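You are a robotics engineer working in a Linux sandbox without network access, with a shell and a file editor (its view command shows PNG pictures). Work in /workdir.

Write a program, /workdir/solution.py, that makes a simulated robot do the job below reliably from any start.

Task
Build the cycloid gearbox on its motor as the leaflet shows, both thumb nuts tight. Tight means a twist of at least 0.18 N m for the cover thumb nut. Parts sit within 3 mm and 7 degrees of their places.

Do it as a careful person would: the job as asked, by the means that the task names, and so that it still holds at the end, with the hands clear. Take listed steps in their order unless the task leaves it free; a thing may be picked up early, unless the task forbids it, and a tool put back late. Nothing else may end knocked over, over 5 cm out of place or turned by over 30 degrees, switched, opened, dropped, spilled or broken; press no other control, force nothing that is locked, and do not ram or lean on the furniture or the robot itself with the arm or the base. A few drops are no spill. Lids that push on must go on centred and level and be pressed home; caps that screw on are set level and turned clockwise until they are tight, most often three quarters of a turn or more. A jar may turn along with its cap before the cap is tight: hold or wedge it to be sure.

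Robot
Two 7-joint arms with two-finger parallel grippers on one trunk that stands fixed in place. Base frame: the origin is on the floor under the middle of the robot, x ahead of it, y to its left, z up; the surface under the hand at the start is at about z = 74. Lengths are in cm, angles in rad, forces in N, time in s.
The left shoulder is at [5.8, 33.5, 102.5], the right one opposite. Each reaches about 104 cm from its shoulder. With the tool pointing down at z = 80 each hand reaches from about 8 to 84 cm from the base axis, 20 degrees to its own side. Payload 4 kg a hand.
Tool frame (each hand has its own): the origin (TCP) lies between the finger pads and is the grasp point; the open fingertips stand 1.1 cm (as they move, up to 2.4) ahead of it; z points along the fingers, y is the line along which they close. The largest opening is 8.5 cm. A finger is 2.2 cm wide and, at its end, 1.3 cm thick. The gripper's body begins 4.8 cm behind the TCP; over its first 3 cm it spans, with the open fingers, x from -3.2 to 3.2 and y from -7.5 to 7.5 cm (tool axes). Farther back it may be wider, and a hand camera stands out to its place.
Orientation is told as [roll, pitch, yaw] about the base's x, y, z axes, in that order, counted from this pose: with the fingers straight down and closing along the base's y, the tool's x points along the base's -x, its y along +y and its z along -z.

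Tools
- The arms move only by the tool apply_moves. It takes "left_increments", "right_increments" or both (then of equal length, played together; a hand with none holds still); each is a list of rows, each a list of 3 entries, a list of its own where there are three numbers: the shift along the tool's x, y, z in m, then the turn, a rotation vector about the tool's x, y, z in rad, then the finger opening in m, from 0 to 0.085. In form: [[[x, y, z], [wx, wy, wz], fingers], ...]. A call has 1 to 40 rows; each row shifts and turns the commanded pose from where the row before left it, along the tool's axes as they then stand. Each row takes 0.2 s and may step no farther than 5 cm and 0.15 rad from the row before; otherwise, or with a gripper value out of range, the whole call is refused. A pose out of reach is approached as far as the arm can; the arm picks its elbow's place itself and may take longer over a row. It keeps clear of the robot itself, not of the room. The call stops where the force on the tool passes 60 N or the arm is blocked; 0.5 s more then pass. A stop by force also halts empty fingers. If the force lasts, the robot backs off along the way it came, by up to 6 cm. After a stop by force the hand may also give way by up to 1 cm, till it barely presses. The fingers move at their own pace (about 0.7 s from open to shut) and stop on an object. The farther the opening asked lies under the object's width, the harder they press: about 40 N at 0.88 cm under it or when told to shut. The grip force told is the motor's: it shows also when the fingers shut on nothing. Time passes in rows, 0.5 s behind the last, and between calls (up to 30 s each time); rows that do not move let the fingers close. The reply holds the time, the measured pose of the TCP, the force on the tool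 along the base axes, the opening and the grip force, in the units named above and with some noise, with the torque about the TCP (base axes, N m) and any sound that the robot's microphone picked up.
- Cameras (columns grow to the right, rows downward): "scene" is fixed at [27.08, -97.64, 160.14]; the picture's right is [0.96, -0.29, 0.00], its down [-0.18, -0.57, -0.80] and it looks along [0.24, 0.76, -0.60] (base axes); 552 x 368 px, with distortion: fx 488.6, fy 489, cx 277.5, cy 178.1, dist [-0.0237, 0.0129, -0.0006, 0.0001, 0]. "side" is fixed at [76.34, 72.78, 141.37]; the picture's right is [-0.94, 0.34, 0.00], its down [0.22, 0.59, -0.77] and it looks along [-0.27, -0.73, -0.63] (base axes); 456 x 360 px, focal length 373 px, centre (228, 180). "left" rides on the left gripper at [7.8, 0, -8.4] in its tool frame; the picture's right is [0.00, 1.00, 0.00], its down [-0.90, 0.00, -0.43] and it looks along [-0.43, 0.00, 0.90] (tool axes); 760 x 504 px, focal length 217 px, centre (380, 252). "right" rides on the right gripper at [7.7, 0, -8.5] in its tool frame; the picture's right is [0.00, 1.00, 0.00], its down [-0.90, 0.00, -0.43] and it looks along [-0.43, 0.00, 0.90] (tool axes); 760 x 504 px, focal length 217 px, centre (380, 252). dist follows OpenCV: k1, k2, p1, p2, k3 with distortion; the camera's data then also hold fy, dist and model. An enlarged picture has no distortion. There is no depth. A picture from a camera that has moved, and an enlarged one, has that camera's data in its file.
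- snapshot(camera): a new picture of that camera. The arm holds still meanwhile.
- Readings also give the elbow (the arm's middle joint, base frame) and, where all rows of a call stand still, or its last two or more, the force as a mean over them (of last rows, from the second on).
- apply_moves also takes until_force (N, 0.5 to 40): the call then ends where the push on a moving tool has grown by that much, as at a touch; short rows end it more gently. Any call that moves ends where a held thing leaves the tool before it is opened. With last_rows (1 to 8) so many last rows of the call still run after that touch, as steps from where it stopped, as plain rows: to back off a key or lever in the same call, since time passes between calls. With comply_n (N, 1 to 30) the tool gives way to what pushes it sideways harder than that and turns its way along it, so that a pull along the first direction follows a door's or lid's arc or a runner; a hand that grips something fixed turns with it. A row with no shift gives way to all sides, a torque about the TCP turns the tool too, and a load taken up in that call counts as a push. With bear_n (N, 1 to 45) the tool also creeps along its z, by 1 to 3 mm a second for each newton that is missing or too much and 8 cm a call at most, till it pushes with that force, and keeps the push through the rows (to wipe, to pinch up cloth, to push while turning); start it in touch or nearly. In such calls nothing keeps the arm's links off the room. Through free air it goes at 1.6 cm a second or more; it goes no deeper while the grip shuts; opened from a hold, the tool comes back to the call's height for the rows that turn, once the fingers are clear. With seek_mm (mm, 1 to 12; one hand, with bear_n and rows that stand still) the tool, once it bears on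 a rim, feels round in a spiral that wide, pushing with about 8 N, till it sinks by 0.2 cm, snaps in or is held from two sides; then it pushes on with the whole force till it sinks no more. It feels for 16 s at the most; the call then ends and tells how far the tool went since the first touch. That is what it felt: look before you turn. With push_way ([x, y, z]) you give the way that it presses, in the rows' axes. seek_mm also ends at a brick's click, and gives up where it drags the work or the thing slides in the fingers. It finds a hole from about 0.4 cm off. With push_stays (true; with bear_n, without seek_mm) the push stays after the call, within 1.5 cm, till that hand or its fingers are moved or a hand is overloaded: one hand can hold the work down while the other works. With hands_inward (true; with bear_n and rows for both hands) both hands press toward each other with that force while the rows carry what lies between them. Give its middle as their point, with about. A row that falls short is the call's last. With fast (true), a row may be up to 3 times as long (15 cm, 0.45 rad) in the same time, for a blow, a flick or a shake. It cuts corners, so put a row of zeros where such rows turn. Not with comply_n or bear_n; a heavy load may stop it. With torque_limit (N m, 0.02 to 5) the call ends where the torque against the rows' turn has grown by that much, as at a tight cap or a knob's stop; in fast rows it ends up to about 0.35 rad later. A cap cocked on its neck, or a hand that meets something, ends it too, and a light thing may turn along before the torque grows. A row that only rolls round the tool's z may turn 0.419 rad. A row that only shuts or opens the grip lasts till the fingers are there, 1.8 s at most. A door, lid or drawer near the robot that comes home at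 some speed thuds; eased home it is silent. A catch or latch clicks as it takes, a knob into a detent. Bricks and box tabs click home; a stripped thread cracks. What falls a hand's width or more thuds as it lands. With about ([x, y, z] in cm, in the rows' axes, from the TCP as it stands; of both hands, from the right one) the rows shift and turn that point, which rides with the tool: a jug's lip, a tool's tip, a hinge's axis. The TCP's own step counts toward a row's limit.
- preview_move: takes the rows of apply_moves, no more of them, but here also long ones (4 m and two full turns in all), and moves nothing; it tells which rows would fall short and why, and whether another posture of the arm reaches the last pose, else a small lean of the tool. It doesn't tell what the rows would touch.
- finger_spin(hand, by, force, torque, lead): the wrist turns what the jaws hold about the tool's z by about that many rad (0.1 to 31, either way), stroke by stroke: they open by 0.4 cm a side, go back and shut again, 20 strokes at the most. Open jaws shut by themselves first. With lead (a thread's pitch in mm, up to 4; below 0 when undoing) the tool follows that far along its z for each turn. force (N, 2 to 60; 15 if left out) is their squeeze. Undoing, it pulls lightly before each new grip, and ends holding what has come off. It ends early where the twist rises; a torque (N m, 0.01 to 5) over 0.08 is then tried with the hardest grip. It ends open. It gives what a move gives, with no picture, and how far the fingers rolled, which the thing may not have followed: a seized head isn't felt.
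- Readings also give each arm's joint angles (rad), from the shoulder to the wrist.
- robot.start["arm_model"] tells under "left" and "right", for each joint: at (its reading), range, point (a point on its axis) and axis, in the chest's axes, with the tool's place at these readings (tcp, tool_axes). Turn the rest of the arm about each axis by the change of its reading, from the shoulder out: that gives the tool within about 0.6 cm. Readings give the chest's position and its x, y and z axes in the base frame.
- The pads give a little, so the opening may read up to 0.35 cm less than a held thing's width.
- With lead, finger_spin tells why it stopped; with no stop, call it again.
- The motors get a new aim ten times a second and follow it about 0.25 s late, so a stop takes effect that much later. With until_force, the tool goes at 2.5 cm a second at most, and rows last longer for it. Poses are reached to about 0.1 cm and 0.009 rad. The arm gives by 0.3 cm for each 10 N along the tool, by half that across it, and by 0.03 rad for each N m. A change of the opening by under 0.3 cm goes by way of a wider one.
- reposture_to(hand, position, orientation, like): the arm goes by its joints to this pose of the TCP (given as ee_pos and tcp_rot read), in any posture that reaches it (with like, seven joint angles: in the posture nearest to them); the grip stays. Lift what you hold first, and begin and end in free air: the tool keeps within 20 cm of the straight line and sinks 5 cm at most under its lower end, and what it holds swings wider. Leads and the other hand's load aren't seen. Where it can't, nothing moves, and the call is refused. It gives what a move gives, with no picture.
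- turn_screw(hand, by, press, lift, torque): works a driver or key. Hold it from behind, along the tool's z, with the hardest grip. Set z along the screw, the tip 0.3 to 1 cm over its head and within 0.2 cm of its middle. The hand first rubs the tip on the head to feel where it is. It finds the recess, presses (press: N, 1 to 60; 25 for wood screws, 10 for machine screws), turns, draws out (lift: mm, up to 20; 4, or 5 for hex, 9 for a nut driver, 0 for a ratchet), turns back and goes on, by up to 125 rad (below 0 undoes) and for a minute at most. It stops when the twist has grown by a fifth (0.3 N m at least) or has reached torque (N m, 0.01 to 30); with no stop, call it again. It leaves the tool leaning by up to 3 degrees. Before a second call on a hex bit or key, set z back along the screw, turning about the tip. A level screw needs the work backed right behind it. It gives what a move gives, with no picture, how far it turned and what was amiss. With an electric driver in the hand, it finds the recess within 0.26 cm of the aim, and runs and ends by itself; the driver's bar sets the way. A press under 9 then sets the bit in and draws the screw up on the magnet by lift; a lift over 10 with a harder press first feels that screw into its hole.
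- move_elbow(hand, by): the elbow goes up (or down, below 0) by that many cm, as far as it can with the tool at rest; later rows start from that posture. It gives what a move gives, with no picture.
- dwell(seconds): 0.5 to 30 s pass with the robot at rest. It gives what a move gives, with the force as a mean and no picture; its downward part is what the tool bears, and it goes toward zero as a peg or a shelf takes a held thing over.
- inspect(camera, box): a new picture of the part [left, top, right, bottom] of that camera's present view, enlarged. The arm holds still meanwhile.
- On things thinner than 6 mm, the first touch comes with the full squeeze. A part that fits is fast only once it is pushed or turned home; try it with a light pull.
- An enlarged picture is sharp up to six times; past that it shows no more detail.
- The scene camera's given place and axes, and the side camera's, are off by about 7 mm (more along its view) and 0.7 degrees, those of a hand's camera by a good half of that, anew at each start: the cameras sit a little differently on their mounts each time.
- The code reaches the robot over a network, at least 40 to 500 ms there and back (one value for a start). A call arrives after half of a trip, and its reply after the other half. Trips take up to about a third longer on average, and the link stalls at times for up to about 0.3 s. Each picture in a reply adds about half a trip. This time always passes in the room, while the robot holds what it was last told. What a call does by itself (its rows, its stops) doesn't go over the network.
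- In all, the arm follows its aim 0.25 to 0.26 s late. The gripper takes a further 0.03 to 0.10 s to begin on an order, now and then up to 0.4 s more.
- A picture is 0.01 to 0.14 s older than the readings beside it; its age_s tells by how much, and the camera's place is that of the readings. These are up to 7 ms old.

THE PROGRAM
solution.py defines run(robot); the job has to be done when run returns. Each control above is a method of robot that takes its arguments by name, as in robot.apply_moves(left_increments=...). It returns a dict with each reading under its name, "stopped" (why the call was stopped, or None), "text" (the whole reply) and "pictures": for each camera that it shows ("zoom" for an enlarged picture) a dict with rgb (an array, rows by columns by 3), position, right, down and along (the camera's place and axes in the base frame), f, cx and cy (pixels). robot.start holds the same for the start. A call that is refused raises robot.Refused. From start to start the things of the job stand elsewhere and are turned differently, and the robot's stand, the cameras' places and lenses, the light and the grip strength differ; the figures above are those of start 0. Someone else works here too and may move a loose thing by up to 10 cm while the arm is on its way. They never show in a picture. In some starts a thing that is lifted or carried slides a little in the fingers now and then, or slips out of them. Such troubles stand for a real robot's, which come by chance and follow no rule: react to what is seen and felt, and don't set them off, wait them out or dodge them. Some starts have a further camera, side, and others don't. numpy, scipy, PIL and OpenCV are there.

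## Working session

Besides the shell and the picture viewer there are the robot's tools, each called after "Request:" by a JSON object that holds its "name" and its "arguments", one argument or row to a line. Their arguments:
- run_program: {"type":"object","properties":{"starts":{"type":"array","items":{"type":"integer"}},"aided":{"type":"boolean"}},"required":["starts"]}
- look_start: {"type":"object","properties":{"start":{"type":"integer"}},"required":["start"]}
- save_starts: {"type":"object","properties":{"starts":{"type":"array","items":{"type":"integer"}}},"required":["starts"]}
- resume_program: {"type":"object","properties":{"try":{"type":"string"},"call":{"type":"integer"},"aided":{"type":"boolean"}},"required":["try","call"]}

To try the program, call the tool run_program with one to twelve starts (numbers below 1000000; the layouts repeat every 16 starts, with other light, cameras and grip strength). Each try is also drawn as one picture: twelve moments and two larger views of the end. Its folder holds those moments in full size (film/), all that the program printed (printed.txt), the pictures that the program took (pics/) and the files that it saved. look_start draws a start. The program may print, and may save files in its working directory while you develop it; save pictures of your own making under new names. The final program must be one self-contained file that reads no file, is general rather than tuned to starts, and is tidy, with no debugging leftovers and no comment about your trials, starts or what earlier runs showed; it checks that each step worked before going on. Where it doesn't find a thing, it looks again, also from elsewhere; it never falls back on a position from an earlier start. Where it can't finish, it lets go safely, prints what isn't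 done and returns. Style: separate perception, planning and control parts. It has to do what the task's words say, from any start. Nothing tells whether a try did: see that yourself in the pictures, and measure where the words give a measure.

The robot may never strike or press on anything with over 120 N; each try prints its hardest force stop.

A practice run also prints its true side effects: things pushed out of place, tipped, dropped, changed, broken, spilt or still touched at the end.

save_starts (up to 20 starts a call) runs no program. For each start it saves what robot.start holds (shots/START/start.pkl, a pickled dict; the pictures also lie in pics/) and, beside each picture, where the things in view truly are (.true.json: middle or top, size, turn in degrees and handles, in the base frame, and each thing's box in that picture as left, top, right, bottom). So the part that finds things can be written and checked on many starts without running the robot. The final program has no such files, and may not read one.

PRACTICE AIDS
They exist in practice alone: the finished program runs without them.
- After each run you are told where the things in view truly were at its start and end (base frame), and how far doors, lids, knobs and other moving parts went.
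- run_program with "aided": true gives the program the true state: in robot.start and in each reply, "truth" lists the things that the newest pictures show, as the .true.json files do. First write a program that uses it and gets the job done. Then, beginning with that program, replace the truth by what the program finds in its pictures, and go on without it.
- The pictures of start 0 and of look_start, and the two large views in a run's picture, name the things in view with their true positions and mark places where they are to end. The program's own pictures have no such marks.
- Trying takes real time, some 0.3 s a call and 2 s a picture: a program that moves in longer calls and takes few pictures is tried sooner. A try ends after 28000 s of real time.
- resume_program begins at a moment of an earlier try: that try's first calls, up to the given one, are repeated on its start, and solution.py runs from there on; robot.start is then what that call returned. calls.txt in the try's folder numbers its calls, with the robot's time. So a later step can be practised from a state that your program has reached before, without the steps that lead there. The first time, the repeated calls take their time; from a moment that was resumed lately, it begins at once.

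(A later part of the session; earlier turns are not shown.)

```bash
cd /workdir; cat src/d_survey.py
```

```text
# ======================================================================================
# Perception: finding the things on the bench
# ======================================================================================

HUES = {"green": (-0.98, -0.2), "yellow": (0.04, -1.0), "orange": (0.92, -0.39), "red": (0.94, 0.35),
        "grey": (-0.47, 0.88)}
CLUTTER_SLOPE = 3.5


class TopView(View):
    """A view as its camera would take it looking straight down, with colours told from the wood's."""

    def __init__(self, view, table, grain=0.1, span=42):
        size = np.array(view.rgb.shape[1::-1])
        corners = view.on_level(np.array([[0, 0], [1, 0], [0, 1], [1, 1]]) * size, table)[:, :2]
        low, high = np.maximum(corners.min(0), view.eye[:2] - span), np.minimum(corners.max(0), view.eye[:2] + span)
        x, y = np.meshgrid(np.arange(low[0], high[0], grain), np.arange(high[1], low[1], -grain))
        ground = np.dstack([x, y, np.full_like(x, table)])
        pixels = view.project(ground)
        shrink = max(view.cm_per_pixel(ground[len(x) // 2, x.shape[1] // 2]), 1e-3) / grain
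        super().__init__(dict(rgb=sample(cv2.GaussianBlur(view.rgb, (0, 0), max(0.1, 0.4 / shrink - 0.3)), pixels),
                              f=(view.eye[2] - table) / grain, cx=(view.eye[0] - low[0]) / grain + 0.5,
                              cy=(high[1] - view.eye[1]) / grain + 0.5, position=view.eye,
                              right=[1, 0, 0], down=[0, -1, 0], along=[0, 0, -1]))
        self.table, self.grain, self.valid = table, grain, view.shows(pixels)
        seen = self.tones[self.valid][::7]
        wood = np.median(seen, 0)
        for _ in range(3):
            wood = np.median(seen[np.argsort(norm((seen - wood)[:, 1:]))[:len(seen) // 2]], 0)
        self.colours = self.tones - wood
        self.wood = self.valid & (norm(self.colours[..., 1:]) < 0.115) & (self.colours[..., 0] > -0.8)

    def shows(self, pixels, border=2):
        spots = np.clip(np.round(pixels).astype(int), 0, np.array(self.valid.shape[::-1]) - 1)
        return super().shows(pixels, border) & self.valid[spots[..., 1], spots[..., 0]]

    def patches(self):
        """Each patch that is not wood: colour, area, middle pixel, and the share of wood around it."""
        patches, chroma = [], self.colours[..., 1:]
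        hue = (chroma @ np.array(list(HUES.values())).T).argmax(-1)
        for number, colour in enumerate(HUES):
            mask = self.valid & (hue == number) & (norm(chroma) > (0.115 if colour == "grey" else 0.2))
            count, labels, boxes, middles = cv2.connectedComponentsWithStats(mask.astype(np.uint8))
            for label in np.flatnonzero(boxes[1:, 4] * self.grain ** 2 > 0.15) + 1:
                left, top, width, height, area = boxes[label]
                window = np.s_[max(0, top - 9):top + height + 9, max(0, left - 9):left + width + 9]
                inside = (labels[window] == label).astype(np.uint8)
                around = cv2.dilate(inside, np.ones((17, 17))) > cv2.dilate(inside, np.ones((7, 7)))
                vivid = np.percentile(norm(chroma[window][inside > 0]), 80)
                patches.append(Patch("blue" if colour == "grey" and vivid > 0.38 else colour, area * self.grain ** 2,
                                     middles[label], self.grain * max(width, height),
                                     self.wood[window][around].mean() if around.any() else 0.0))
        return patches


Patch = collections.namedtuple("Patch", "colour area middle length wood")
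Sighting = collections.namedtuple("Sighting", "score kind frame")
PATCH_AREAS = {YELLOW_CAM: (2.5, 10), GREEN_CAM: (2.5, 10), ORANGE_DISC: (10, 36), BLUE_DISC: (14, 160),
               FLANGE: (12, 45), BEARING: (6, 16), NUT: (3, 11), COVER: (55, 300), HOUSING: (55, 300)}
STRAY_AREAS = {ROLLER: (1.2, 9), **{kind: (least / 3, 1.5 * most) for kind, (least, most) in PATCH_AREAS.items()}}


def sightings(top):
    """Tries the shape of each kind on each patch of its colour and size."""
    found = []
    for patch, (kind, (least, most)) in itertools.product(top.patches, PATCH_AREAS.items()):
        if patch.colour == kind.colour and least < patch.area < most and patch.wood > 0.25:
            foot = top.table + (PLATE_HEIGHT if kind is HOUSING else 0)
            middle = top.on_level(patch.middle, foot + kind.shape.middle[2]) - kind.shape.middle
            frames = [upright(middle, yaw) for yaw in kind.yaws(0.3 / kind.radius)]
            radius = 1.2 + max(0.0, patch.length / 2 - 0.7 * kind.radius) * (kind.radius > 2.5)
            found += [Sighting(score, kind, frame) for score, frame in search(top, kind.shape, frames, radius, 0.1)[:1]
                      if score > (0.62 if kind is BEARING else 0.46)]
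    return sorted(found, key=lambda sighting: -sighting.score)


def roller_tops(top, height):
    return [top.on_level(patch.middle, height) for patch in top.patches
            if patch.colour == "grey" and patch.area < 2.0 and patch.wood > 0.6]


def fit_rack(tops, table):
    """The pose of the rack whose slots lie under most of `tops`, and how many slots those are."""
    tops, slots = np.reshape(tops, (-1, 3))[:, :2] @ [1, 1j], RACK_SLOTS[:, :2] @ [1, 1j]
    best = None, 0, 0
    for first, second in itertools.permutations(tops, 2):
        for one, other in ((0, 6), (0, 4), (2, 6)):
            spin = (second - first) / (slots[other] - slots[one])
            if abs(abs(spin) - 1) < 0.08:
                gaps = np.abs((slots - slots[one])[:, None] * spin + first - tops)
                near = gaps.min(1) < 0.8
                merit = near.sum() - 0.1 * gaps.min(1)[near].sum()
                if merit > best[2]:
                    best = (slots[near], tops[gaps.argmin(1)[near]]), near.sum(), merit
    if best[0] is None:
        return None, 0
    model, seen = best[0]
    yaw = np.angle(np.sum((seen - seen.mean()) * np.conj(model - model.mean())))
    middle = seen.mean() - model.mean() * np.exp(1j * yaw)
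    return upright([middle.real, middle.imag, table], yaw), best[1]


def attitudes(kind):
    """Rotations that cover the ways in which a part may have come to lie."""
    spins = [0.0] if kind.rests else kind.yaws(0.13)
    for lean in np.arange(0, kind.most_lean + 0.01, TAU / 32):
        for axis, spin in itertools.product(ring(1.0, max(1, round(32 * np.sin(lean)))), spins):
            yield turn(lean * axis) @ turn(spin * UP)


def locate(views, kind, middle, radius, possible):
    """The score and the pose of a part that lies any way up, about `middle` and where `possible` allows."""
    shape, grain = kind.tumbled, max(0.08, kind.radius / 30)
    across, upward = np.arange(-radius, radius, grain), np.arange(-2.4, 2.5, 2 * grain)
    places = middle + np.stack(np.meshgrid(across, across, upward), -1).reshape(-1, 3)
    places = places[possible(places)]
    if not len(places):
        return 0.0, None
    tops = [TopView(view, middle[2], grain) for view in views]
    extent = middle + ring(max(kind.radius, kind.height), 8)
    sliders = [Slider(top, top.project(extent), grain, radius + 2.0, grain) for top in tops]
    cells = [slider.cells(top.project(places) - top.project(middle)) for top, slider in zip(tops, sliders)]
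    guesses = []
    for rotation in attitudes(kind):
        frame = pose(middle - rotation @ shape.middle, rotation)
        outlines = [Outline(top, shape, frame) for top in tops]
        total = sum((slider.scores(outline) / max(len(outline.points), 8))[cell]
                    for slider, outline, cell in zip(sliders, outlines, cells))
        guesses.append((total.max(), shifted(frame, places[total.argmax()] - middle)))
    guesses.sort(key=lambda guess: -guess[0])
    fits = [refine(views, shape, frame, (0.4, 0.4, 0.4, 0.15, 0.15, 0.15), (0.25, 0.12, 0.06))[0]
            for _, frame in guesses[:8]]
    scores = [np.mean([edge_score(top, shape, fit, None) for top in tops]) for fit in fits]
    return max(scores), fits[np.argmax(scores)]


class Thing:
    def __init__(self, kind, frame):
        self.kind, self.frame = kind, frame


class Bench:
    """What is known of the bench: the housing, the rack, the loose things and the bare wood."""

    CELL = 0.5
    GRID = np.dstack(np.meshgrid(np.arange(30, 115, CELL), np.arange(-75, 75, CELL), indexing="ij"))

    def __init__(self):
        self.table = TABLE_HEIGHT
        self.housing = self.rack = None
        self.loose, self.fitted, self.bumps = [], [], []
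        self.wood = np.zeros(self.GRID.shape[:2], bool)
        self.clutter = np.zeros(self.GRID.shape[:2], np.float32)
        self.margin = np.zeros(self.GRID.shape[:2], np.float32)

    def take_in(self, views):
        """Updates the bench from wide views; gives the loose things that they show."""
        tops = [TopView(view, self.table) for view in views]
        found = sorted((sighting for top in tops for sighting in sightings(top)), key=lambda s: -s.score)
        if self.housing is None:
            self.housing = next((sighting.frame for sighting in found if sighting.kind is HOUSING), None)
        if self.rack is None:
            self.find_rack(tops)
        ground = np.dstack([self.GRID, np.full(self.GRID.shape[:2], self.table)])
        for top in tops:
            pixels = top.project(ground)
            self.wood |= top.shows(pixels) & (sample(top.wood.astype(np.float32), pixels) > 0.99)
        seen = []
        for _, kind, frame in found:
            distinct = all(distance(frame, thing.frame) > kind.radius + 0.5 for thing in seen if thing.kind is kind)
            room = KIT.count(kind) - sum(thing.kind is kind for thing in seen + self.fitted)
            if distinct and room > 0 and (self.housing is None or distance(frame, self.housing) > 5.0):
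                seen.append(self.note(kind, frame, seen))
        self.map_surroundings()
        return seen

    def map_surroundings(self):
        """Works out `margin`, the way to the nearest edge of the wood, and `clutter`, the height that
        foreign things on the bench are taken to have."""
        for thing in self.loose + [Thing(HOUSING, self.housing)] * (self.housing is not None):
            self.wood |= norm(self.GRID - thing.frame[:2, 3]) < thing.kind.radius + 1.0
        _, labels, boxes, _ = cv2.connectedComponentsWithStats((~self.wood).astype(np.uint8), connectivity=4)
        foreign = ~self.wood & (boxes[:, 2:4].max(1) * self.CELL > 12)[labels]
        bare = cv2.morphologyEx((~foreign).astype(np.uint8), cv2.MORPH_OPEN, np.ones((9, 9)))
        _, labels, boxes, _ = cv2.connectedComponentsWithStats(bare, connectivity=4)
        bare[(boxes[:, 4] * self.CELL ** 2 < 300)[labels]] = 0
        self.margin = self.CELL * cv2.distanceTransform(bare, cv2.DIST_L2, 5)
        if bare.any():
            bench = cv2.fillConvexPoly(np.zeros_like(bare), cv2.convexHull(cv2.findNonZero(bare)), 1)
            depth = self.CELL * cv2.distanceTransform(1 - bare, cv2.DIST_L2, 5)
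            self.clutter = CLUTTER_SLOPE * np.maximum(depth - self.CELL, 0) * bench

    def note(self, kind, frame, taken):
        """Files a sighting under the thing that it shows, which may be a new one."""
        others = [thing for thing in self.loose if thing.kind is kind and thing not in taken]
        thing = min(others, key=lambda other: distance(other.frame, frame), default=None)
        unknown = KIT.count(kind) - sum(other.kind is kind for other in self.loose + self.fitted)
        if thing is None or (unknown > 0 and distance(thing.frame, frame) > 3.0):
            thing = Thing(kind, frame)
            self.loose.append(thing)
        thing.frame = frame
        return thing

    def find_rack(self, tops):
        level = self.table + RACK_FLOOR + ROLLER_LENGTH
        rack, count = max((fit_rack(roller_tops(top, level), self.table) for top in tops), key=lambda fit: fit[1])
        if count >= 6:
            self.rack = rack
            self.loose += [Thing(ROLLER, rack @ pose(slot)) for slot in RACK_SLOTS]

    def things(self, without=None):
        """All that is known to be there, with its pose in the base frame."""
        things = [thing for thing in self.loose if thing is not without]
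        things += [Thing(thing.kind, self.housing @ thing.frame) for thing in self.fitted if thing is not without]
        return things + [Thing(HOUSING, self.housing)] * (self.housing is not None)

    def floor_of(self, thing):
        """The height on which a thing stands upright, on the bench or in the rack; None if it does not."""
        floors = self.table + np.array([0, RACK_FLOOR * (thing.kind is ROLLER and distance(thing.frame, self.rack) < 8)])
        gaps = np.abs(thing.frame[2, 3] - floors)
        return floors[gaps.argmin()] if gaps.min() < 0.35 and lean_of(thing.frame) < 0.08 else None

    def strays(self, view, kind):
        """Where a wide view shows patches of the kind's colour that no known thing accounts for."""
        top, (least, most) = TopView(view, self.table), STRAY_AREAS[kind]
        known = [(top.project(carry(thing.frame, thing.kind.shape.middle)), (thing.kind.radius + 1) / 2)
                 for thing in self.things() if thing.kind.colour == kind.colour]
        places = []
        for patch in top.patches:
            if (patch.colour == kind.colour and least < patch.area < most
                    and all(norm(pixel - patch.middle) * top.grain > near for pixel, near in known)):
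                low, high = (top.on_level(patch.middle, self.table + z) for z in (2.0, PLATE_HEIGHT + 2.5))
                if patch.wood > 0.25 and self.lookup(self.margin, low[None, None]) > 0:
                    places.append(low)
                if kind.colour != "grey" and norm((high - self.housing[:3, 3])[:2]) < 8:
                    places.append(high)
        return places

    def hiding_places(self):
        """Where a part is hard to tell from afar: on the housing, around its foot and on the rack."""
        return [*carry(self.housing, [(x, 0, 2.5) for x in (0, -4.5, 4.5)]),
                *carry(self.housing, [(x, y, 2.5 - PLATE_HEIGHT) for x in (-6, 0, 6) for y in (-5.5, 5.5)]),
                *carry(self.rack, [(x, 0, 2.5) for x in (0, -6, 6)])]

    def lookup(self, layer, points):
        """What one of the maps holds under rows of points."""
        return sample(layer, (points[..., 1::-1] - self.GRID[0, 0, ::-1]) / self.CELL)

    def missing(self):
        """The names of what has not been seen."""
        known = collections.Counter(thing.kind for thing in self.loose + self.fitted)
        return [kind.name for kind in collections.Counter(KIT) - known] + [HOUSING.name] * (self.housing is None)
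```

```bash
cd /workdir; cat src/e_reach.py src/f_plan.py
```

```text
# ======================================================================================
# Planning: what an arm reaches, and where the hand has room
# ======================================================================================

SIDES = {"right": -1, "left": 1}
WRIST_TO_TCP = 31.0
ARM_SPAN = 71.3


def tool_pose(position, yaw=0.0, tilt=(0, 0, 0)):
    """Fingers down, turned by `yaw` about the vertical, then tilted by the turn vector `tilt`."""
    return pose(position, turn(tilt) @ turn(yaw * UP) @ FINGERS_DOWN)


def tool_angles(tool):
    axis = np.cross(-UP, tool[:3, 2])
    tilt = unit(axis) * np.arccos(np.clip(-tool[2, 2], -1, 1))
    return yaw_of(turn(-tilt) @ tool[:3, :3] @ FINGERS_DOWN), tilt


def tilt_toward(direction, angle):
    """The tilt that makes the fingers point toward the level `direction`."""
    return angle * unit(np.cross(direction, UP))


class Reach:
    """The poses that one arm can take with its elbow up."""

    def __init__(self, side, start):
        self.sign = SIDES[side]
        chest = pose(start["chest position"], np.array(start["chest axes"]).T)
        self.shoulder = carry(chest, start["arm_model"][side]["point"][1])

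    def wrist(self, tool):
        return tool[:3, 3] - WRIST_TO_TCP * tool[:3, 2] - self.shoulder

    def bearing(self, point):
        return np.arctan2(*(point - self.shoulder)[1::-1])

    def middle_yaw(self, tool):
        """The hand's yaw with the last joint in the middle of its range."""
        return np.arctan2(*self.wrist(tool)[1::-1]) + self.sign * 3.0

    def roll(self, tool):
        """About how far the last joint is from the middle of its range."""
        return wrap(tool_angles(tool)[0] - self.middle_yaw(tool))

    def allows(self, tool, roll_limit=2.65):
        wrist = self.wrist(tool)
        span = norm(wrist)
        if not 30 < span < ARM_SPAN or abs(self.roll(tool)) > roll_limit:
            return False
        sag = np.arccos(np.clip((span ** 2 + 31.4 ** 2 - 42.1 ** 2) / (2 * span * 31.4), -1, 1))
        forearm = turn(sag * unit(np.cross(UP, wrist))) @ unit(wrist)
        return forearm @ tool[:3, 2] > np.cos(1.85)

    def drawn_in(self, tool):
        """`tool`, drawn toward the shoulder as far as it must be to lie within reach."""
        wrist = self.wrist(tool)
        excess = norm(wrist[:2]) - np.sqrt(max((ARM_SPAN - 0.1) ** 2 - wrist[2] ** 2, 1.0))
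        return shifted(tool, -max(0.0, excess) * unit(wrist * [1, 1, 0]))

    def vantages(self, point, spot, rolls=(0.0,), lean=(0, 0, 0)):
        """Poses within reach that have `point` at `spot` of the tool's frame; the least tilted first."""
        bearing = self.bearing(point)
        for tilt, roll in itertools.product(np.arange(0, 0.8, 0.05), rolls):
            tool = tool_pose((0, 0, 0), bearing + 3.0 * self.sign + roll, lean + tilt_toward(heading(bearing), tilt))
            tool = shifted(tool, point - carry(tool, spot))
            if self.allows(tool):
                yield tool

    def between(self, start, end, yaw, pace, turn_pace=0.14):
        """Poses from `start`, where the hand's yaw is `yaw`, to `end`; and its yaw there.

        The hand rolls the way round that the last joint has room for."""
        tilt, (new_yaw, new_tilt) = tool_angles(start)[1], tool_angles(end)
        if abs(wrap(new_yaw - yaw)) < 0.2:
            new_yaw = yaw + wrap(new_yaw - yaw)
        else:
            new_yaw = self.middle_yaw(end) + self.roll(end)
        shift = end[:3, 3] - start[:3, 3]
        swing = np.hypot(new_yaw - yaw, norm(new_tilt - tilt)) * (1 + 0.3 * max(norm(tilt), norm(new_tilt)))
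        count = max(1, int(np.ceil(max(norm(shift) / pace, swing / turn_pace))))
        return [tool_pose(start[:3, 3] + part * shift, yaw + part * (new_yaw - yaw), tilt + part * (new_tilt - tilt))
                for part in np.arange(1, count + 1) / count], new_yaw


@functools.lru_cache(64)
def gripper_points(opening):
    """Points on the faces of the gripper that can meet something below it, in the tool's frame."""
    half, tip = opening / 2, finger_tip(opening)
    boxes = [(-1.1, 1.1, half, half + 0.7, tip, 0.6, 0.25), (-1.1, 1.1, half, half + 1.3, tip - 0.6, 3.1, 0.3),
             (-2.0, 2.0, half, half + 3.2, tip - 3.7, 2.0, 0.7), (-1.5, 1.5, 3.0, 7.6, -3.3, 5.7, 0.7),
             (-3.2, 3.2, 0.0, 4.0, -4.8, 5.0, 0.7), (-5.7, -3.0, 0.0, 2.5, -8.3, 3.7, 0.7),
             (4.0, 9.9, 0.0, 2.0, -8.0, 3.5, 0.7), (-4.7, 7.6, 0.0, 4.7, -14.0, 8.0, 2.0)]
    points = []
    for x0, x1, y0, y1, front, depth, spacing in boxes:
        xs, ys = (np.linspace(a, b, int(np.ceil((b - a) / spacing)) + 1) for a, b in ((x0, x1), (y0, y1)))
        points += [(x, y, front) for x in xs for y in ys if spacing > 0.5 or x in (x0, x1) or y in (y0, y1)]
        points += [(x, y, front - depth * part) for x in (x0, x1) for y in (y0, y1) for part in (0.25, 0.5, 0.75, 1)]
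    return np.vstack([points, np.array(points) * [1, -1, 1]])


def body_points(kind):
    return np.vstack([ring(radius, 16) + [x, 0, z] for x, radius, low, high in kind.body for z in (low, high)])


class Room:
    """The things that a hand must keep clear of, as upright blocks with rounded corners."""

    def __init__(self, bench, without=None):
        self.bench, blocks = bench, []
        if bench.housing is not None:
            blocks.append((*bench.housing[:2, 3], yaw_of(bench.housing), 8.6, 6.1, 0, bench.table + 1.2))
        if bench.rack is not None:
            blocks.append((*bench.rack[:2, 3], yaw_of(bench.rack), 8.6, 4.6, 0, bench.table + 1.7))
        for thing in bench.things(without):
            for x, radius, low, high in thing.kind.body:
                ends = carry(thing.frame, [[x, 0, low], [x, 0, high]])
                run = (ends[1] - ends[0])[:2] / 2
                top = ends[:, 2].max() + radius * np.sin(lean_of(thing.frame))
                blocks.append((*ends[:, :2].mean(0), np.arctan2(run[1], run[0]), norm(run), 0, radius, top))
        self.blocks = np.reshape(blocks, (-1, 7))

    def gaps(self, points):
        """How far each point is from the nearest block."""
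        low, high = points.reshape(-1, 3).min(0), points.reshape(-1, 3).max(0)
        gaps = np.full(points.shape[:-1], 8.0)
        for x, y, yaw, length, width, radius, top in self.blocks:
            if norm(np.maximum(np.maximum(low[:2] - [x, y], [x, y] - high[:2]), 0)) < length + width + radius + 8:
                local = np.abs((points[..., :2] - [x, y]) @ turn(yaw * UP)[:2, :2]) - [length, width]
                beside = norm(np.maximum(local, 0)) + np.minimum(local.max(-1), 0) - radius
                above = points[..., 2] - top
                gaps = np.minimum(gaps, np.where((beside > 0) & (above > 0), np.hypot(beside, above),
                                                 np.maximum(beside, above)))
        return gaps

    def clearance(self, tools, points):
        """The least gap that `points` of the tool's frame keep, for each of `tools`."""
        world = np.array([carry(tool, points) for tool in tools])
        clutter, height = self.bench.lookup(self.bench.clutter, world), world[..., 2] - self.bench.table
        over = np.where((clutter > 0.5) | (height < 0.12), (height - clutter) / CLUTTER_SLOPE, 8.0)
        return np.minimum(self.gaps(world), over).min(1)

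    def bumped_at(self, tool):
        """Whether a hand has met something unforeseen in about this pose."""
        return any(distance(tool, bump) < 2.0 and norm(turn_vector(tool[:3, :3] @ bump[:3, :3].T)) < 0.6
                   for bump in self.bench.bumps)


def route(hand, room, goal, points):
    """Way points to `goal`: up, across and down, no higher than it takes to clear everything."""
    def lifted(tool, level):
        rise = level - carry(tool, points)[:, 2].min()
        return hand.reach.drawn_in(raised(tool, rise)) if rise > 0.01 else tool

    def keeps(start, end, gap):
        yaw = hand.reach.middle_yaw(start) + hand.reach.roll(start)
        return room.clearance([start] + hand.reach.between(start, end, yaw, 1.5)[0], points).min() > gap

    leaving, arriving = np.minimum(room.clearance([hand.aim, goal], points), 0.5) - 0.15
    for level in room.bench.table + np.array([2.5, 4.5, 7.5, 10.5, 12.5, 14.5, 17.0, 22.0]):
        up, over = lifted(hand.aim, level), lifted(goal, level)
        if keeps(up, over, 1.2) and keeps(hand.aim, up, leaving) and keeps(over, goal, arriving):
            return [up, up] * (up is not hand.aim) + [over, over] * (over is not goal) + [goal]
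    return None


@functools.lru_cache(None)
def top_holds(kind, tilt):
    """Poses of the tool in the part's frame, with the fingers swung by `tilt` about the line of their closing.

    A disc is taken between a lobe and the valley opposite; everything else is round where it is held."""
    holds = []
    for yaw in np.pi / 2 + (np.arange(14) * TAU / 14 if kind in DISCS else np.arange(36) * TAU / 36):
        tool = tool_pose((0, 0, 0), yaw, tilt_toward(heading(yaw), tilt))
        toward_low_corner = -0.5 * np.clip(tilt / 0.3, -1, 1)
        point = (kind.tip + (1.1 - abs(toward_low_corner)) * abs(np.sin(tilt))) * UP
        if kind in DISCS:
            lobe = np.cos(7 * (yaw + np.pi / 2)) * (1 if kind is ORANGE_DISC else -1)
            point = point + 0.15 * lobe * heading(yaw + np.pi / 2)
        holds.append(shifted(tool, point - carry(tool, (-toward_low_corner, 0, finger_tip(kind.width)))))
    return holds


def resting(kind, lean):
    """The pose of a part that leans toward +x and touches the level 0, with its middle over the origin."""
    rotation = turn((0, lean, 0))
    lowest = (body_points(kind) @ rotation[2]).min()
    return pose((-np.sin(lean) * kind.height / 2, 0, -lowest), rotation)


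def side_hold(kind, swing, leans):
    """The deepest grip with the fingers swung by `swing` from the part's axis toward its +x, such that
    the fingertips stay off the bench while the part rests at each of `leans`; None if there is none."""
    _, _, low, high = min(kind.body, key=lambda cylinder: abs(2 * cylinder[1] - kind.width))
    rotation, tip = turn((0, swing, 0)) @ FINGERS_DOWN, finger_tip(kind.width)
    x, back, height = (grid.ravel() for grid in np.meshgrid(np.arange(-19, 20) * 0.05, np.arange(2, 17) * 0.05,
                                                            np.linspace(low + 0.15, high - 0.15, 15)))
    places = height[:, None] * UP - np.stack([x, 0 * x, tip - back], 1) @ rotation.T
    corners = places[:, None] + np.array([(-1.1, 0, tip), (1.1, 0, tip)]) @ rotation.T
    gaps = np.min([carry(resting(kind, lean), corners)[..., 2] for lean in leans] + [corners[..., 2] - low], (0, 2))
    depth = np.minimum(np.minimum(1.1 - np.abs(x), back), 0.5)
    merit = np.where(gaps > 0.19, depth - 0.03 * np.abs(height - (low + high) / 2), -np.inf)
    return pose(places[merit.argmax()], rotation) if np.isfinite(merit.max()) else None


def open_for(kind):
    return kind.width + 1.2


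def release_for(kind):
    return kind.width + 0.5


def merits(hand, room, tools, opening, least, rise):
    """How good each of `tools` is to come down to from `rise` above; minus infinity where it can't be done."""
    result = np.full(len(tools), -np.inf)
    usable = [k for k, tool in enumerate(tools)
              if hand.reach.allows(tool) and hand.reach.allows(raised(tool, rise)) and not room.bumped_at(tool)]
    if usable:
        gaps = room.clearance([tools[k] for k in usable], gripper_points(opening))
        rolls = np.abs([hand.reach.roll(tools[k]) for k in usable])
        result[usable] = np.where(gaps > least, np.sqrt(np.clip(gaps, 0, 1.5)) - 0.02 * rolls ** 2, -np.inf)
    return result


TILTS = np.arange(7) * 0.1
Step = collections.namedtuple("Step", "kind seat lead_in drop", defaults=[0.0])
Plan = collections.namedtuple("Plan", "merit hand grasp spot frame", defaults=[None])
STEPS = [Step(YELLOW_CAM, upright((ECCENTRICITY, 0, 0)), 3.0),
         Step(ORANGE_DISC, upright((ECCENTRICITY, 0, 0.15), np.pi), 1.05),
         Step(GREEN_CAM, upright((-ECCENTRICITY, 0, 1.2)), 1.8),
         Step(BLUE_DISC, upright((-ECCENTRICITY, 0, 1.35), np.pi), 1.05),
         *[Step(ROLLER, upright(seat), 3.35) for seat in ring(ROLLER_RING, 8) - ROLLER_DEPTH * UP],
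         Step(FLANGE, upright((0, 0, 0.4), np.pi), 1.95),
         Step(BEARING, upright((0, 0, 3.5)), 2.7, 0.45),
         Step(COVER, upright((0, 0, POST_TOP)), 1.6),
         *[Step(NUT, upright((x, 0, POST_TOP + 0.7)), 0.9) for x in (POST_OFFSET, -POST_OFFSET)]]


def seats(step, housing):
    """All poses that the step's part may end in."""
    period = step.kind.period or TAU / 48
    return [housing @ step.seat @ upright((0, 0, 0), yaw) for yaw in np.arange(0, TAU - 1e-6, period)]


def best_seat(hand, room, step, hold):
    """The merit and the pose of the seat that suits `hold`, the tool's pose in the part's frame."""
    options = seats(step, room.bench.housing)
    values = merits(hand, room, [seat @ hold for seat in options], release_for(step.kind), 0.0, step.lead_in + 3)
    return values.max(), options[values.argmax()]


def grasps(thing, tilt):
    return [thing.frame @ hold for sign in ((1, -1) if tilt else (1,)) for hold in top_holds(thing.kind, sign * tilt)]


def seating_tilt(hand, room, step):
    """The least tilt of the fingers with which the hand can put the step's part in."""
    seated = Thing(step.kind, room.bench.housing @ step.seat)
    for tilt in TILTS[:1 if step.kind is NUT else 4]:
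        if np.isfinite(merits(hand, room, grasps(seated, tilt), release_for(step.kind), 0.0, step.lead_in + 3).max()):
            return tilt
    return np.inf


def direct_plans(hand, room, thing, step, tilt):
    """Ways to take `thing` and to put it in with the same grip."""
    tools, plans, seatings = grasps(thing, tilt), [], {}
    for number, merit in enumerate(merits(hand, room, tools, open_for(thing.kind), 0.15, 4.0)):
        if np.isfinite(merit):
            alike = number if thing.kind.period else number // len(top_holds(thing.kind, 0.0))
            if alike not in seatings:
                seatings[alike] = best_seat(hand, room, step, inverse(thing.frame) @ tools[number])[0]
            plans.append(Plan(merit + seatings[alike] - 1.5 * tilt, hand, tools[number], None))
    return [plan for plan in plans if np.isfinite(plan.merit)]


def free_spots(room, kind, fitters, origin):
    """Places on the bare wood where one of `fitters` can take a part from straight above; best first."""
    bench = room.bench
    spots = np.dstack([Bench.GRID, np.full(bench.margin.shape, bench.table)])[::3, ::3].reshape(-1, 3)
    space = np.minimum(bench.margin[::3, ::3].ravel() - 1.0, 12)
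    span = np.min([norm((spots - hand.reach.shoulder)[:, :2]) for hand in fitters], 0)
    keep = (space > kind.radius + 2) & (span < ARM_SPAN - 4)
    if not keep.any():
        return []
    spots, space = spots[keep], space[keep]
    gaps = np.min([room.gaps(spots + offset) for offset in ring(kind.radius, 12)], 0)
    merit = np.minimum(np.minimum(gaps, space - kind.radius), 4.0) - 0.05 * norm(spots - origin)
    return [spots[k] for k in np.argsort(-merit) if gaps[k] > 1.5]


def best_spot(hand, room, kind, hold, spots, lean=0.0):
    """The first of `spots` where the hand can set down a part that it has by `hold`, as a pose.

    A part that is laid on its side must also lie so that the hand can stand it up from there."""
    rest = resting(kind, lean)
    tools = [rest @ hold] + [tool_pose((1.0, 0, 2.5), 0.0, (0, 0.9, 0))] * (lean > 1)
    for spot in spots[:300:3]:
        if norm((spot - hand.reach.shoulder)[:2]) < ARM_SPAN + WRIST_TO_TCP * norm(tools[0][:2, 2]):
            frames = [upright(spot, yaw) for yaw in np.arange(24) * TAU / 24]
            values = sum(merits(hand, room, [frame @ tool for frame in frames], open_for(kind), 0.8, 4.0)
                         for tool in tools)
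            if np.isfinite(values.max()):
                return frames[values.argmax()] @ rest
    return None


def relay_plans(hand, room, thing, spots):
    """Ways to bring `thing` to one of `spots`, with the fingers tilted no more than it takes."""
    plans = []
    for tilt in TILTS:
        tools = grasps(thing, tilt)
        values = merits(hand, room, tools, open_for(thing.kind), 0.1, 4.0)
        if np.isfinite(values.max()):
            tool = tools[values.argmax()]
            spot = best_spot(hand, room, thing.kind, inverse(thing.frame) @ tool, spots)
            if spot is not None:
                plans.append(Plan(values.max() - 1.5 * tilt, hand, tool, spot))
        if len(plans) > 1:
            break
    return plans


def side_frames(thing):
    """The frames that a toppled part may be given, each with its y level and its axis leaning toward +x."""
    kind, axis = thing.kind, thing.frame[:3, 2]
    ends = [(thing.frame[:3, 3], axis)] + [(carry(thing.frame, kind.height * UP), -axis)] * (kind.most_lean < 2)
    for foot, axis in ends:
        lean = np.arccos(np.clip(axis[2], -1, 1))
        for yaw in np.arange(12) * TAU / 12 if lean > 3.0 else [np.arctan2(axis[1], axis[0])]:
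            yield lean, pose(foot, turn(yaw * UP) @ turn((0, lean, 0)))


def righting_plans(hand, room, thing, spots, rest):
    """Ways to take a toppled part from the side and to set it down at the lean `rest`."""
    kind, options = thing.kind, []
    for (lean, frame), tilt in itertools.product(side_frames(thing), np.arange(-10, 11) * 0.1):
        effort = tilt ** 2 + (tilt - lean + rest) ** 2
        hold = side_hold(kind, tilt - lean, (lean, rest)) if abs(tilt - lean + rest) < 1.05 else None
        if hold is not None:
            holds = [hold, hold @ upright((0, 0, 0), np.pi)]
            values = merits(hand, room, [frame @ hold for hold in holds], open_for(kind), 0.1, 4.0)
            options += [(value - effort, frame, hold) for value, hold in zip(values, holds) if np.isfinite(value)]
    for merit, frame, hold in sorted(options, key=lambda option: -option[0])[:8]:
        spot = best_spot(hand, room, kind, hold, spots, rest)
        if spot is not None:
            return [Plan(merit, hand, frame @ hold, spot, frame)]
    return []


def make_plan(hands, bench, thing, step, near=None):
    """The best way to get `thing` in, or else nearer; one that the hand `near` is ready for is preferred."""
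    def worth(plan):
        if plan.hand is not near:
            return plan.merit - 0.5 * (near is not None)
        return plan.merit - 0.5 * min(norm(turn_vector(plan.grasp[:3, :3] @ near.aim[:3, :3].T)), 0.5)

    room = Room(bench, thing)
    needs = {hand: seating_tilt(hand, room, step) for hand in hands}
    most = TILTS[3] if thing.kind is ROLLER else min(*needs.values(), TILTS[3])
    fitters = [hand for hand in hands if needs[hand] <= most]
    plans = []
    for tilt in TILTS[TILTS <= most] if bench.floor_of(thing) else ():
        plans = plans or [plan for hand in fitters if needs[hand] <= tilt
                          for plan in direct_plans(hand, room, thing, step, tilt)]
    if fitters and not plans:
        spots = free_spots(room, thing.kind, fitters, thing.frame[:3, 3])
        if lean_of(thing.frame) < 0.9:
            plans = [plan for hand in hands for plan in relay_plans(hand, room, thing, spots)]
        for rest in thing.kind.rests if lean_of(thing.frame) > 0.4 else ():
            plans = plans or [plan for hand in hands for plan in righting_plans(hand, room, thing, spots, rest)]
    return max(plans, key=worth, default=None)


class HoleFinder:
    """Works out where a hole lies from the places and heights at which a part has stopped on its rim.

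    Places are offsets from the seat; `vague` is the level direction in which the first aim is least sure."""

    GRID = np.dstack(np.meshgrid(*2 * [np.arange(-0.45, 0.451, 0.01)]))

    def __init__(self, middle, vague):
        self.places = self.GRID + middle[:2]
        along, across = np.moveaxis(self.GRID @ turn(np.arctan2(vague[1], vague[0]) * UP)[:2, :2], -1, 0)
        self.prior = (1 + (along / 0.1) ** 2 + (across / 0.07) ** 2) ** -2.0
        self.stops = []

    def note(self, stop, force):
        """A lead-in pushes the part toward the hole."""
        self.stops.append(stop)
        push = np.clip(norm(force[:2]) - 1.3, 0, 1.2)
        self.prior *= np.exp(0.7 * push * np.tanh((self.places - stop[:2]) @ unit(force[:2]) / 0.04))

    def next_aim(self):
        belief = self.prior.copy()
        lowest = min((stop[2] for stop in self.stops), default=0)
        stepped = any(stop[2] > lowest + 0.09 for stop in self.stops)
        for stop in self.stops:
            away = norm(self.places - stop[:2])
            on_top = stop[2] > lowest + 0.09
            belief *= 1 - 0.8 * np.exp(-(away / (0.1 if on_top else 0.045)) ** 4)
            if stepped and not on_top:
                belief *= 0.15 + np.exp(-(away / 0.17) ** 4)
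        belief = cv2.GaussianBlur(belief, (0, 0), 3.0)
        return np.append(self.places[np.unravel_index(belief.argmax(), belief.shape)], 0.0)


def ordered_steps(hands, bench):
    """The leaflet's steps, with the rollers that are hardest to reach from the rack's side first."""
    shoulder = min((hand.reach.shoulder for hand in hands), key=lambda point: norm(point - bench.rack[:3, 3]))
    rollers = iter(sorted((step for step in STEPS if step.kind is ROLLER),
                          key=lambda step: -norm((bench.housing @ step.seat)[:3, 3] - shoulder)))
    return [next(rollers) if step.kind is ROLLER else step for step in STEPS]
```

```bash
cd /workdir; cat src/g_control.py
```

```text
# ======================================================================================
# Control: one hand's moves, grip and camera
# ======================================================================================

LEFT_THE_TOOL = "left the tool"


class Unfinished(Exception):
    """The job cannot go on."""


class Trouble(Exception):
    """A step did not work; the job decides whether to try it again."""


class Lost(Trouble):
    """A thing is not where it should be."""

    def __init__(self, thing, how):
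        super().__init__(f"the {thing.kind.name} {how}")
        self.thing = thing


class Hand:
    def __init__(self, robot, side):
        self.robot, self.side = robot, side
        self.reach = Reach(side, robot.start)
        self.take_in(robot.start)
        self.aim = self.tool
        self.grip = min(self.opening, 8.5)
        lens = robot.start["pictures"][side]
        self.lens = {key: lens[key] for key in ("f", "cx", "cy")}
        self.size = np.array(lens["rgb"].shape[1::-1])
        self.camera_on_tool = inverse(self.tool) @ stated_camera(lens)
        self.mount = np.zeros(6)
        self.housing = None
        self.held = self.hold = None

    def take_in(self, reply):
        self.reply = reply
        rotation = Rotation.from_euler("xyz", reply[self.side + "_tcp_rot"]).as_matrix()
        self.tool = pose(reply[self.side + "_ee_pos"], rotation @ FINGERS_DOWN)
        self.force = np.array(reply[self.side + "_contact_force"], float)
        self.opening = reply[self.side + "_opening"]
        self.last_joint = reply[self.side + "_joint angles"][6]
        return reply

    def ask(self, control, **arguments):
        try:
            return getattr(self.robot, control)(**arguments)
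        except self.robot.Refused as refusal:
            self.aim = self.tool
            raise Trouble(f"{control} was refused: {refusal}") from None

    def call(self, control, **arguments):
        """Uses a control that moves the hand by itself."""
        reply = self.take_in(self.ask(control, hand=self.side, **arguments))
        self.aim = self.tool
        return reply

    def grips(self, kind):
        return abs(self.opening - kind.width) < 0.55

    def play(self, poses, grip=None, **options):
        """Sends the hand through `poses`, a row each; gives why it stopped, or None."""
        self.grip = self.grip if grip is None else float(np.clip(grip, 0, 8.5))
        for first in range(0, len(poses), 40):
            rows = []
            for target in poses[first:first + 40]:
                step = inverse(self.aim) @ target
                rows.append([(step[:3, 3] / 100).tolist(), turn_vector(step[:3, :3]).tolist(), self.grip / 100])
                self.aim = target
            reply = self.take_in(self.ask("apply_moves", **{self.side + "_increments": rows}, **options))
            if reply["stopped"] and 'as much as was asked' not in reply["stopped"]: log('STOP', reply["stopped"], self.opening, self.tool[:3, 3])  # DBG
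            if 'sound' in reply['text'] or 'heard' in reply['text']: log('SOUND', reply['text'][-200:])  # DBG
            if reply["stopped"] and "until_force" in options and distance(self.aim, self.tool) < 0.3:
                self.aim = raised(self.aim, self.tool[2, 3] - self.aim[2, 3])
            elif reply["stopped"] or "bear_n" in options:
                self.aim = self.tool
            if self.held and (not self.grips(self.held.kind) or LEFT_THE_TOOL in (reply["stopped"] or "")):
                lost, self.held = self.held, None
                lost.frame = self.part
                raise Lost(lost, "has slipped out of the fingers")
            if reply["stopped"]:
                return reply["stopped"]
        return None

    def path(self, targets, pace, turn_pace=0.14):
        """Rows to each of `targets` in turn."""
        by_joint = self.reach.middle_yaw(self.aim) - self.reach.sign * self.last_joint
        poses, yaw = [], by_joint + wrap(tool_angles(self.aim)[0] - by_joint)
        for start, end in zip([self.aim, *targets], targets):
            leg, yaw = self.reach.between(start, end, yaw, pace, turn_pace)
            poses += leg
        return poses

    def error(self, target):
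        return norm(target[:3, 3] - self.tool[:3, 3]), norm(turn_vector(target[:3, :3] @ self.tool[:3, :3].T))

    def move(self, *targets, grip=None, pace=4.5):
        """Moves through free air, and lets the arm come to rest."""
        for limits in ((0.35, 0.015), (0.8, 0.05)):
            stop = self.play(self.path(targets, pace) + 3 * [targets[-1]], grip)
            if stop and LEFT_THE_TOOL not in stop:
                raise Trouble(f"the {self.side} hand was stopped: {stop}")
            shift, angle = self.error(targets[-1])
            log('    moved', (self.tool - self.aim)[:3, 3], round(angle, 3))  # DBG
            self.aim = self.tool
            if shift < limits[0] and angle < limits[1]:
                return
            targets = targets if stop else targets[-1:]
        raise Trouble(f"the {self.side} hand fell {shift:.1f} cm and {angle:.2f} rad short")

    def settle(self, target):
        """The joints creep for a while after a move, so it corrects them till the hand stays at `target`."""
        for _ in range(3):
            self.move(target, pace=0.7)
            if distance(self.tool, target) < 0.06:
                return

    def trim(self, target, within=0.07, tries=4):
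        """Corrects the last fraction of a millimetre."""
        for _ in range(tries):
            miss = target[:3, 3] - self.tool[:3, 3]
            if norm(miss[:2]) < within and abs(miss[2]) < 0.1:
                break
            self.play([shifted(self.aim, 0.7 * miss)])

    def lower(self, target, force, pace=0.5):
        """Moves gently until it is there or touches something; tells whether it touched."""
        return self.play(self.path([target], pace), until_force=force) is not None

    @property
    def part(self):
        """The pose of what it holds."""
        return self.tool @ inverse(self.hold)

    def tap(self, target, start, end, force=3):
        """Rises to `start` over `target`, and comes down gently to `end`; tells whether it touched."""
        above = raised(target, start)
        depths = np.cumsum(np.r_[5 * [0.12], 30 * [0.3]])
        rows = [raised(self.aim, above[2, 3] - self.aim[2, 3]), above, above]
        rows += [raised(above, -depth) for depth in depths[depths < start - end]] + [raised(target, end)]
        touched = self.play(rows, until_force=force) is not None
        self.aim = shifted(self.aim, (self.tool - self.aim)[:3, 3] * [0.45, 0.45, 0])
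        return touched

    def points(self, opening):
        """The gripper and what it holds, in the tool's frame."""
        load = [carry(inverse(self.hold), body_points(self.held.kind))] if self.held else []
        return np.vstack([gripper_points(round(opening, 1)), gripper_points(round(self.opening, 1))] + load)

    def set_grip(self, opening):
        self.play([self.aim], opening)

    def view_from(self, tool):
        """The camera's whole view, without a picture, with the hand at `tool`."""
        camera = tool @ self.camera_on_tool
        picture = dict(self.lens, rgb=np.empty((*self.size[::-1], 0)), position=camera[:3, 3],
                       right=camera[:3, 0], down=camera[:3, 1], along=camera[:3, 2])
        return View(picture, self.mount, tool)

    def picture(self, middle, zoom):
        half = self.size / (2 * zoom)
        middle = np.clip(middle, half, self.size - half)
        box = [float(edge) for edge in (*(middle - half), *(middle + half))]
        picture = self.ask("inspect", camera=self.side, box=box)["pictures"]["zoom"]
        return View(picture, self.mount, stated_camera(picture) @ inverse(self.camera_on_tool))

    def look(self, points):
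        """An enlarged picture that just holds `points`."""
        pixels = self.view_from(self.tool).project(np.reshape(points, (-1, 3)))
        low, high = pixels.min(0), pixels.max(0)
        zoom = np.clip(np.min(self.size / np.maximum(high - low, 1)), 1, 6)
        return self.picture((low + high) / 2, zoom)
```

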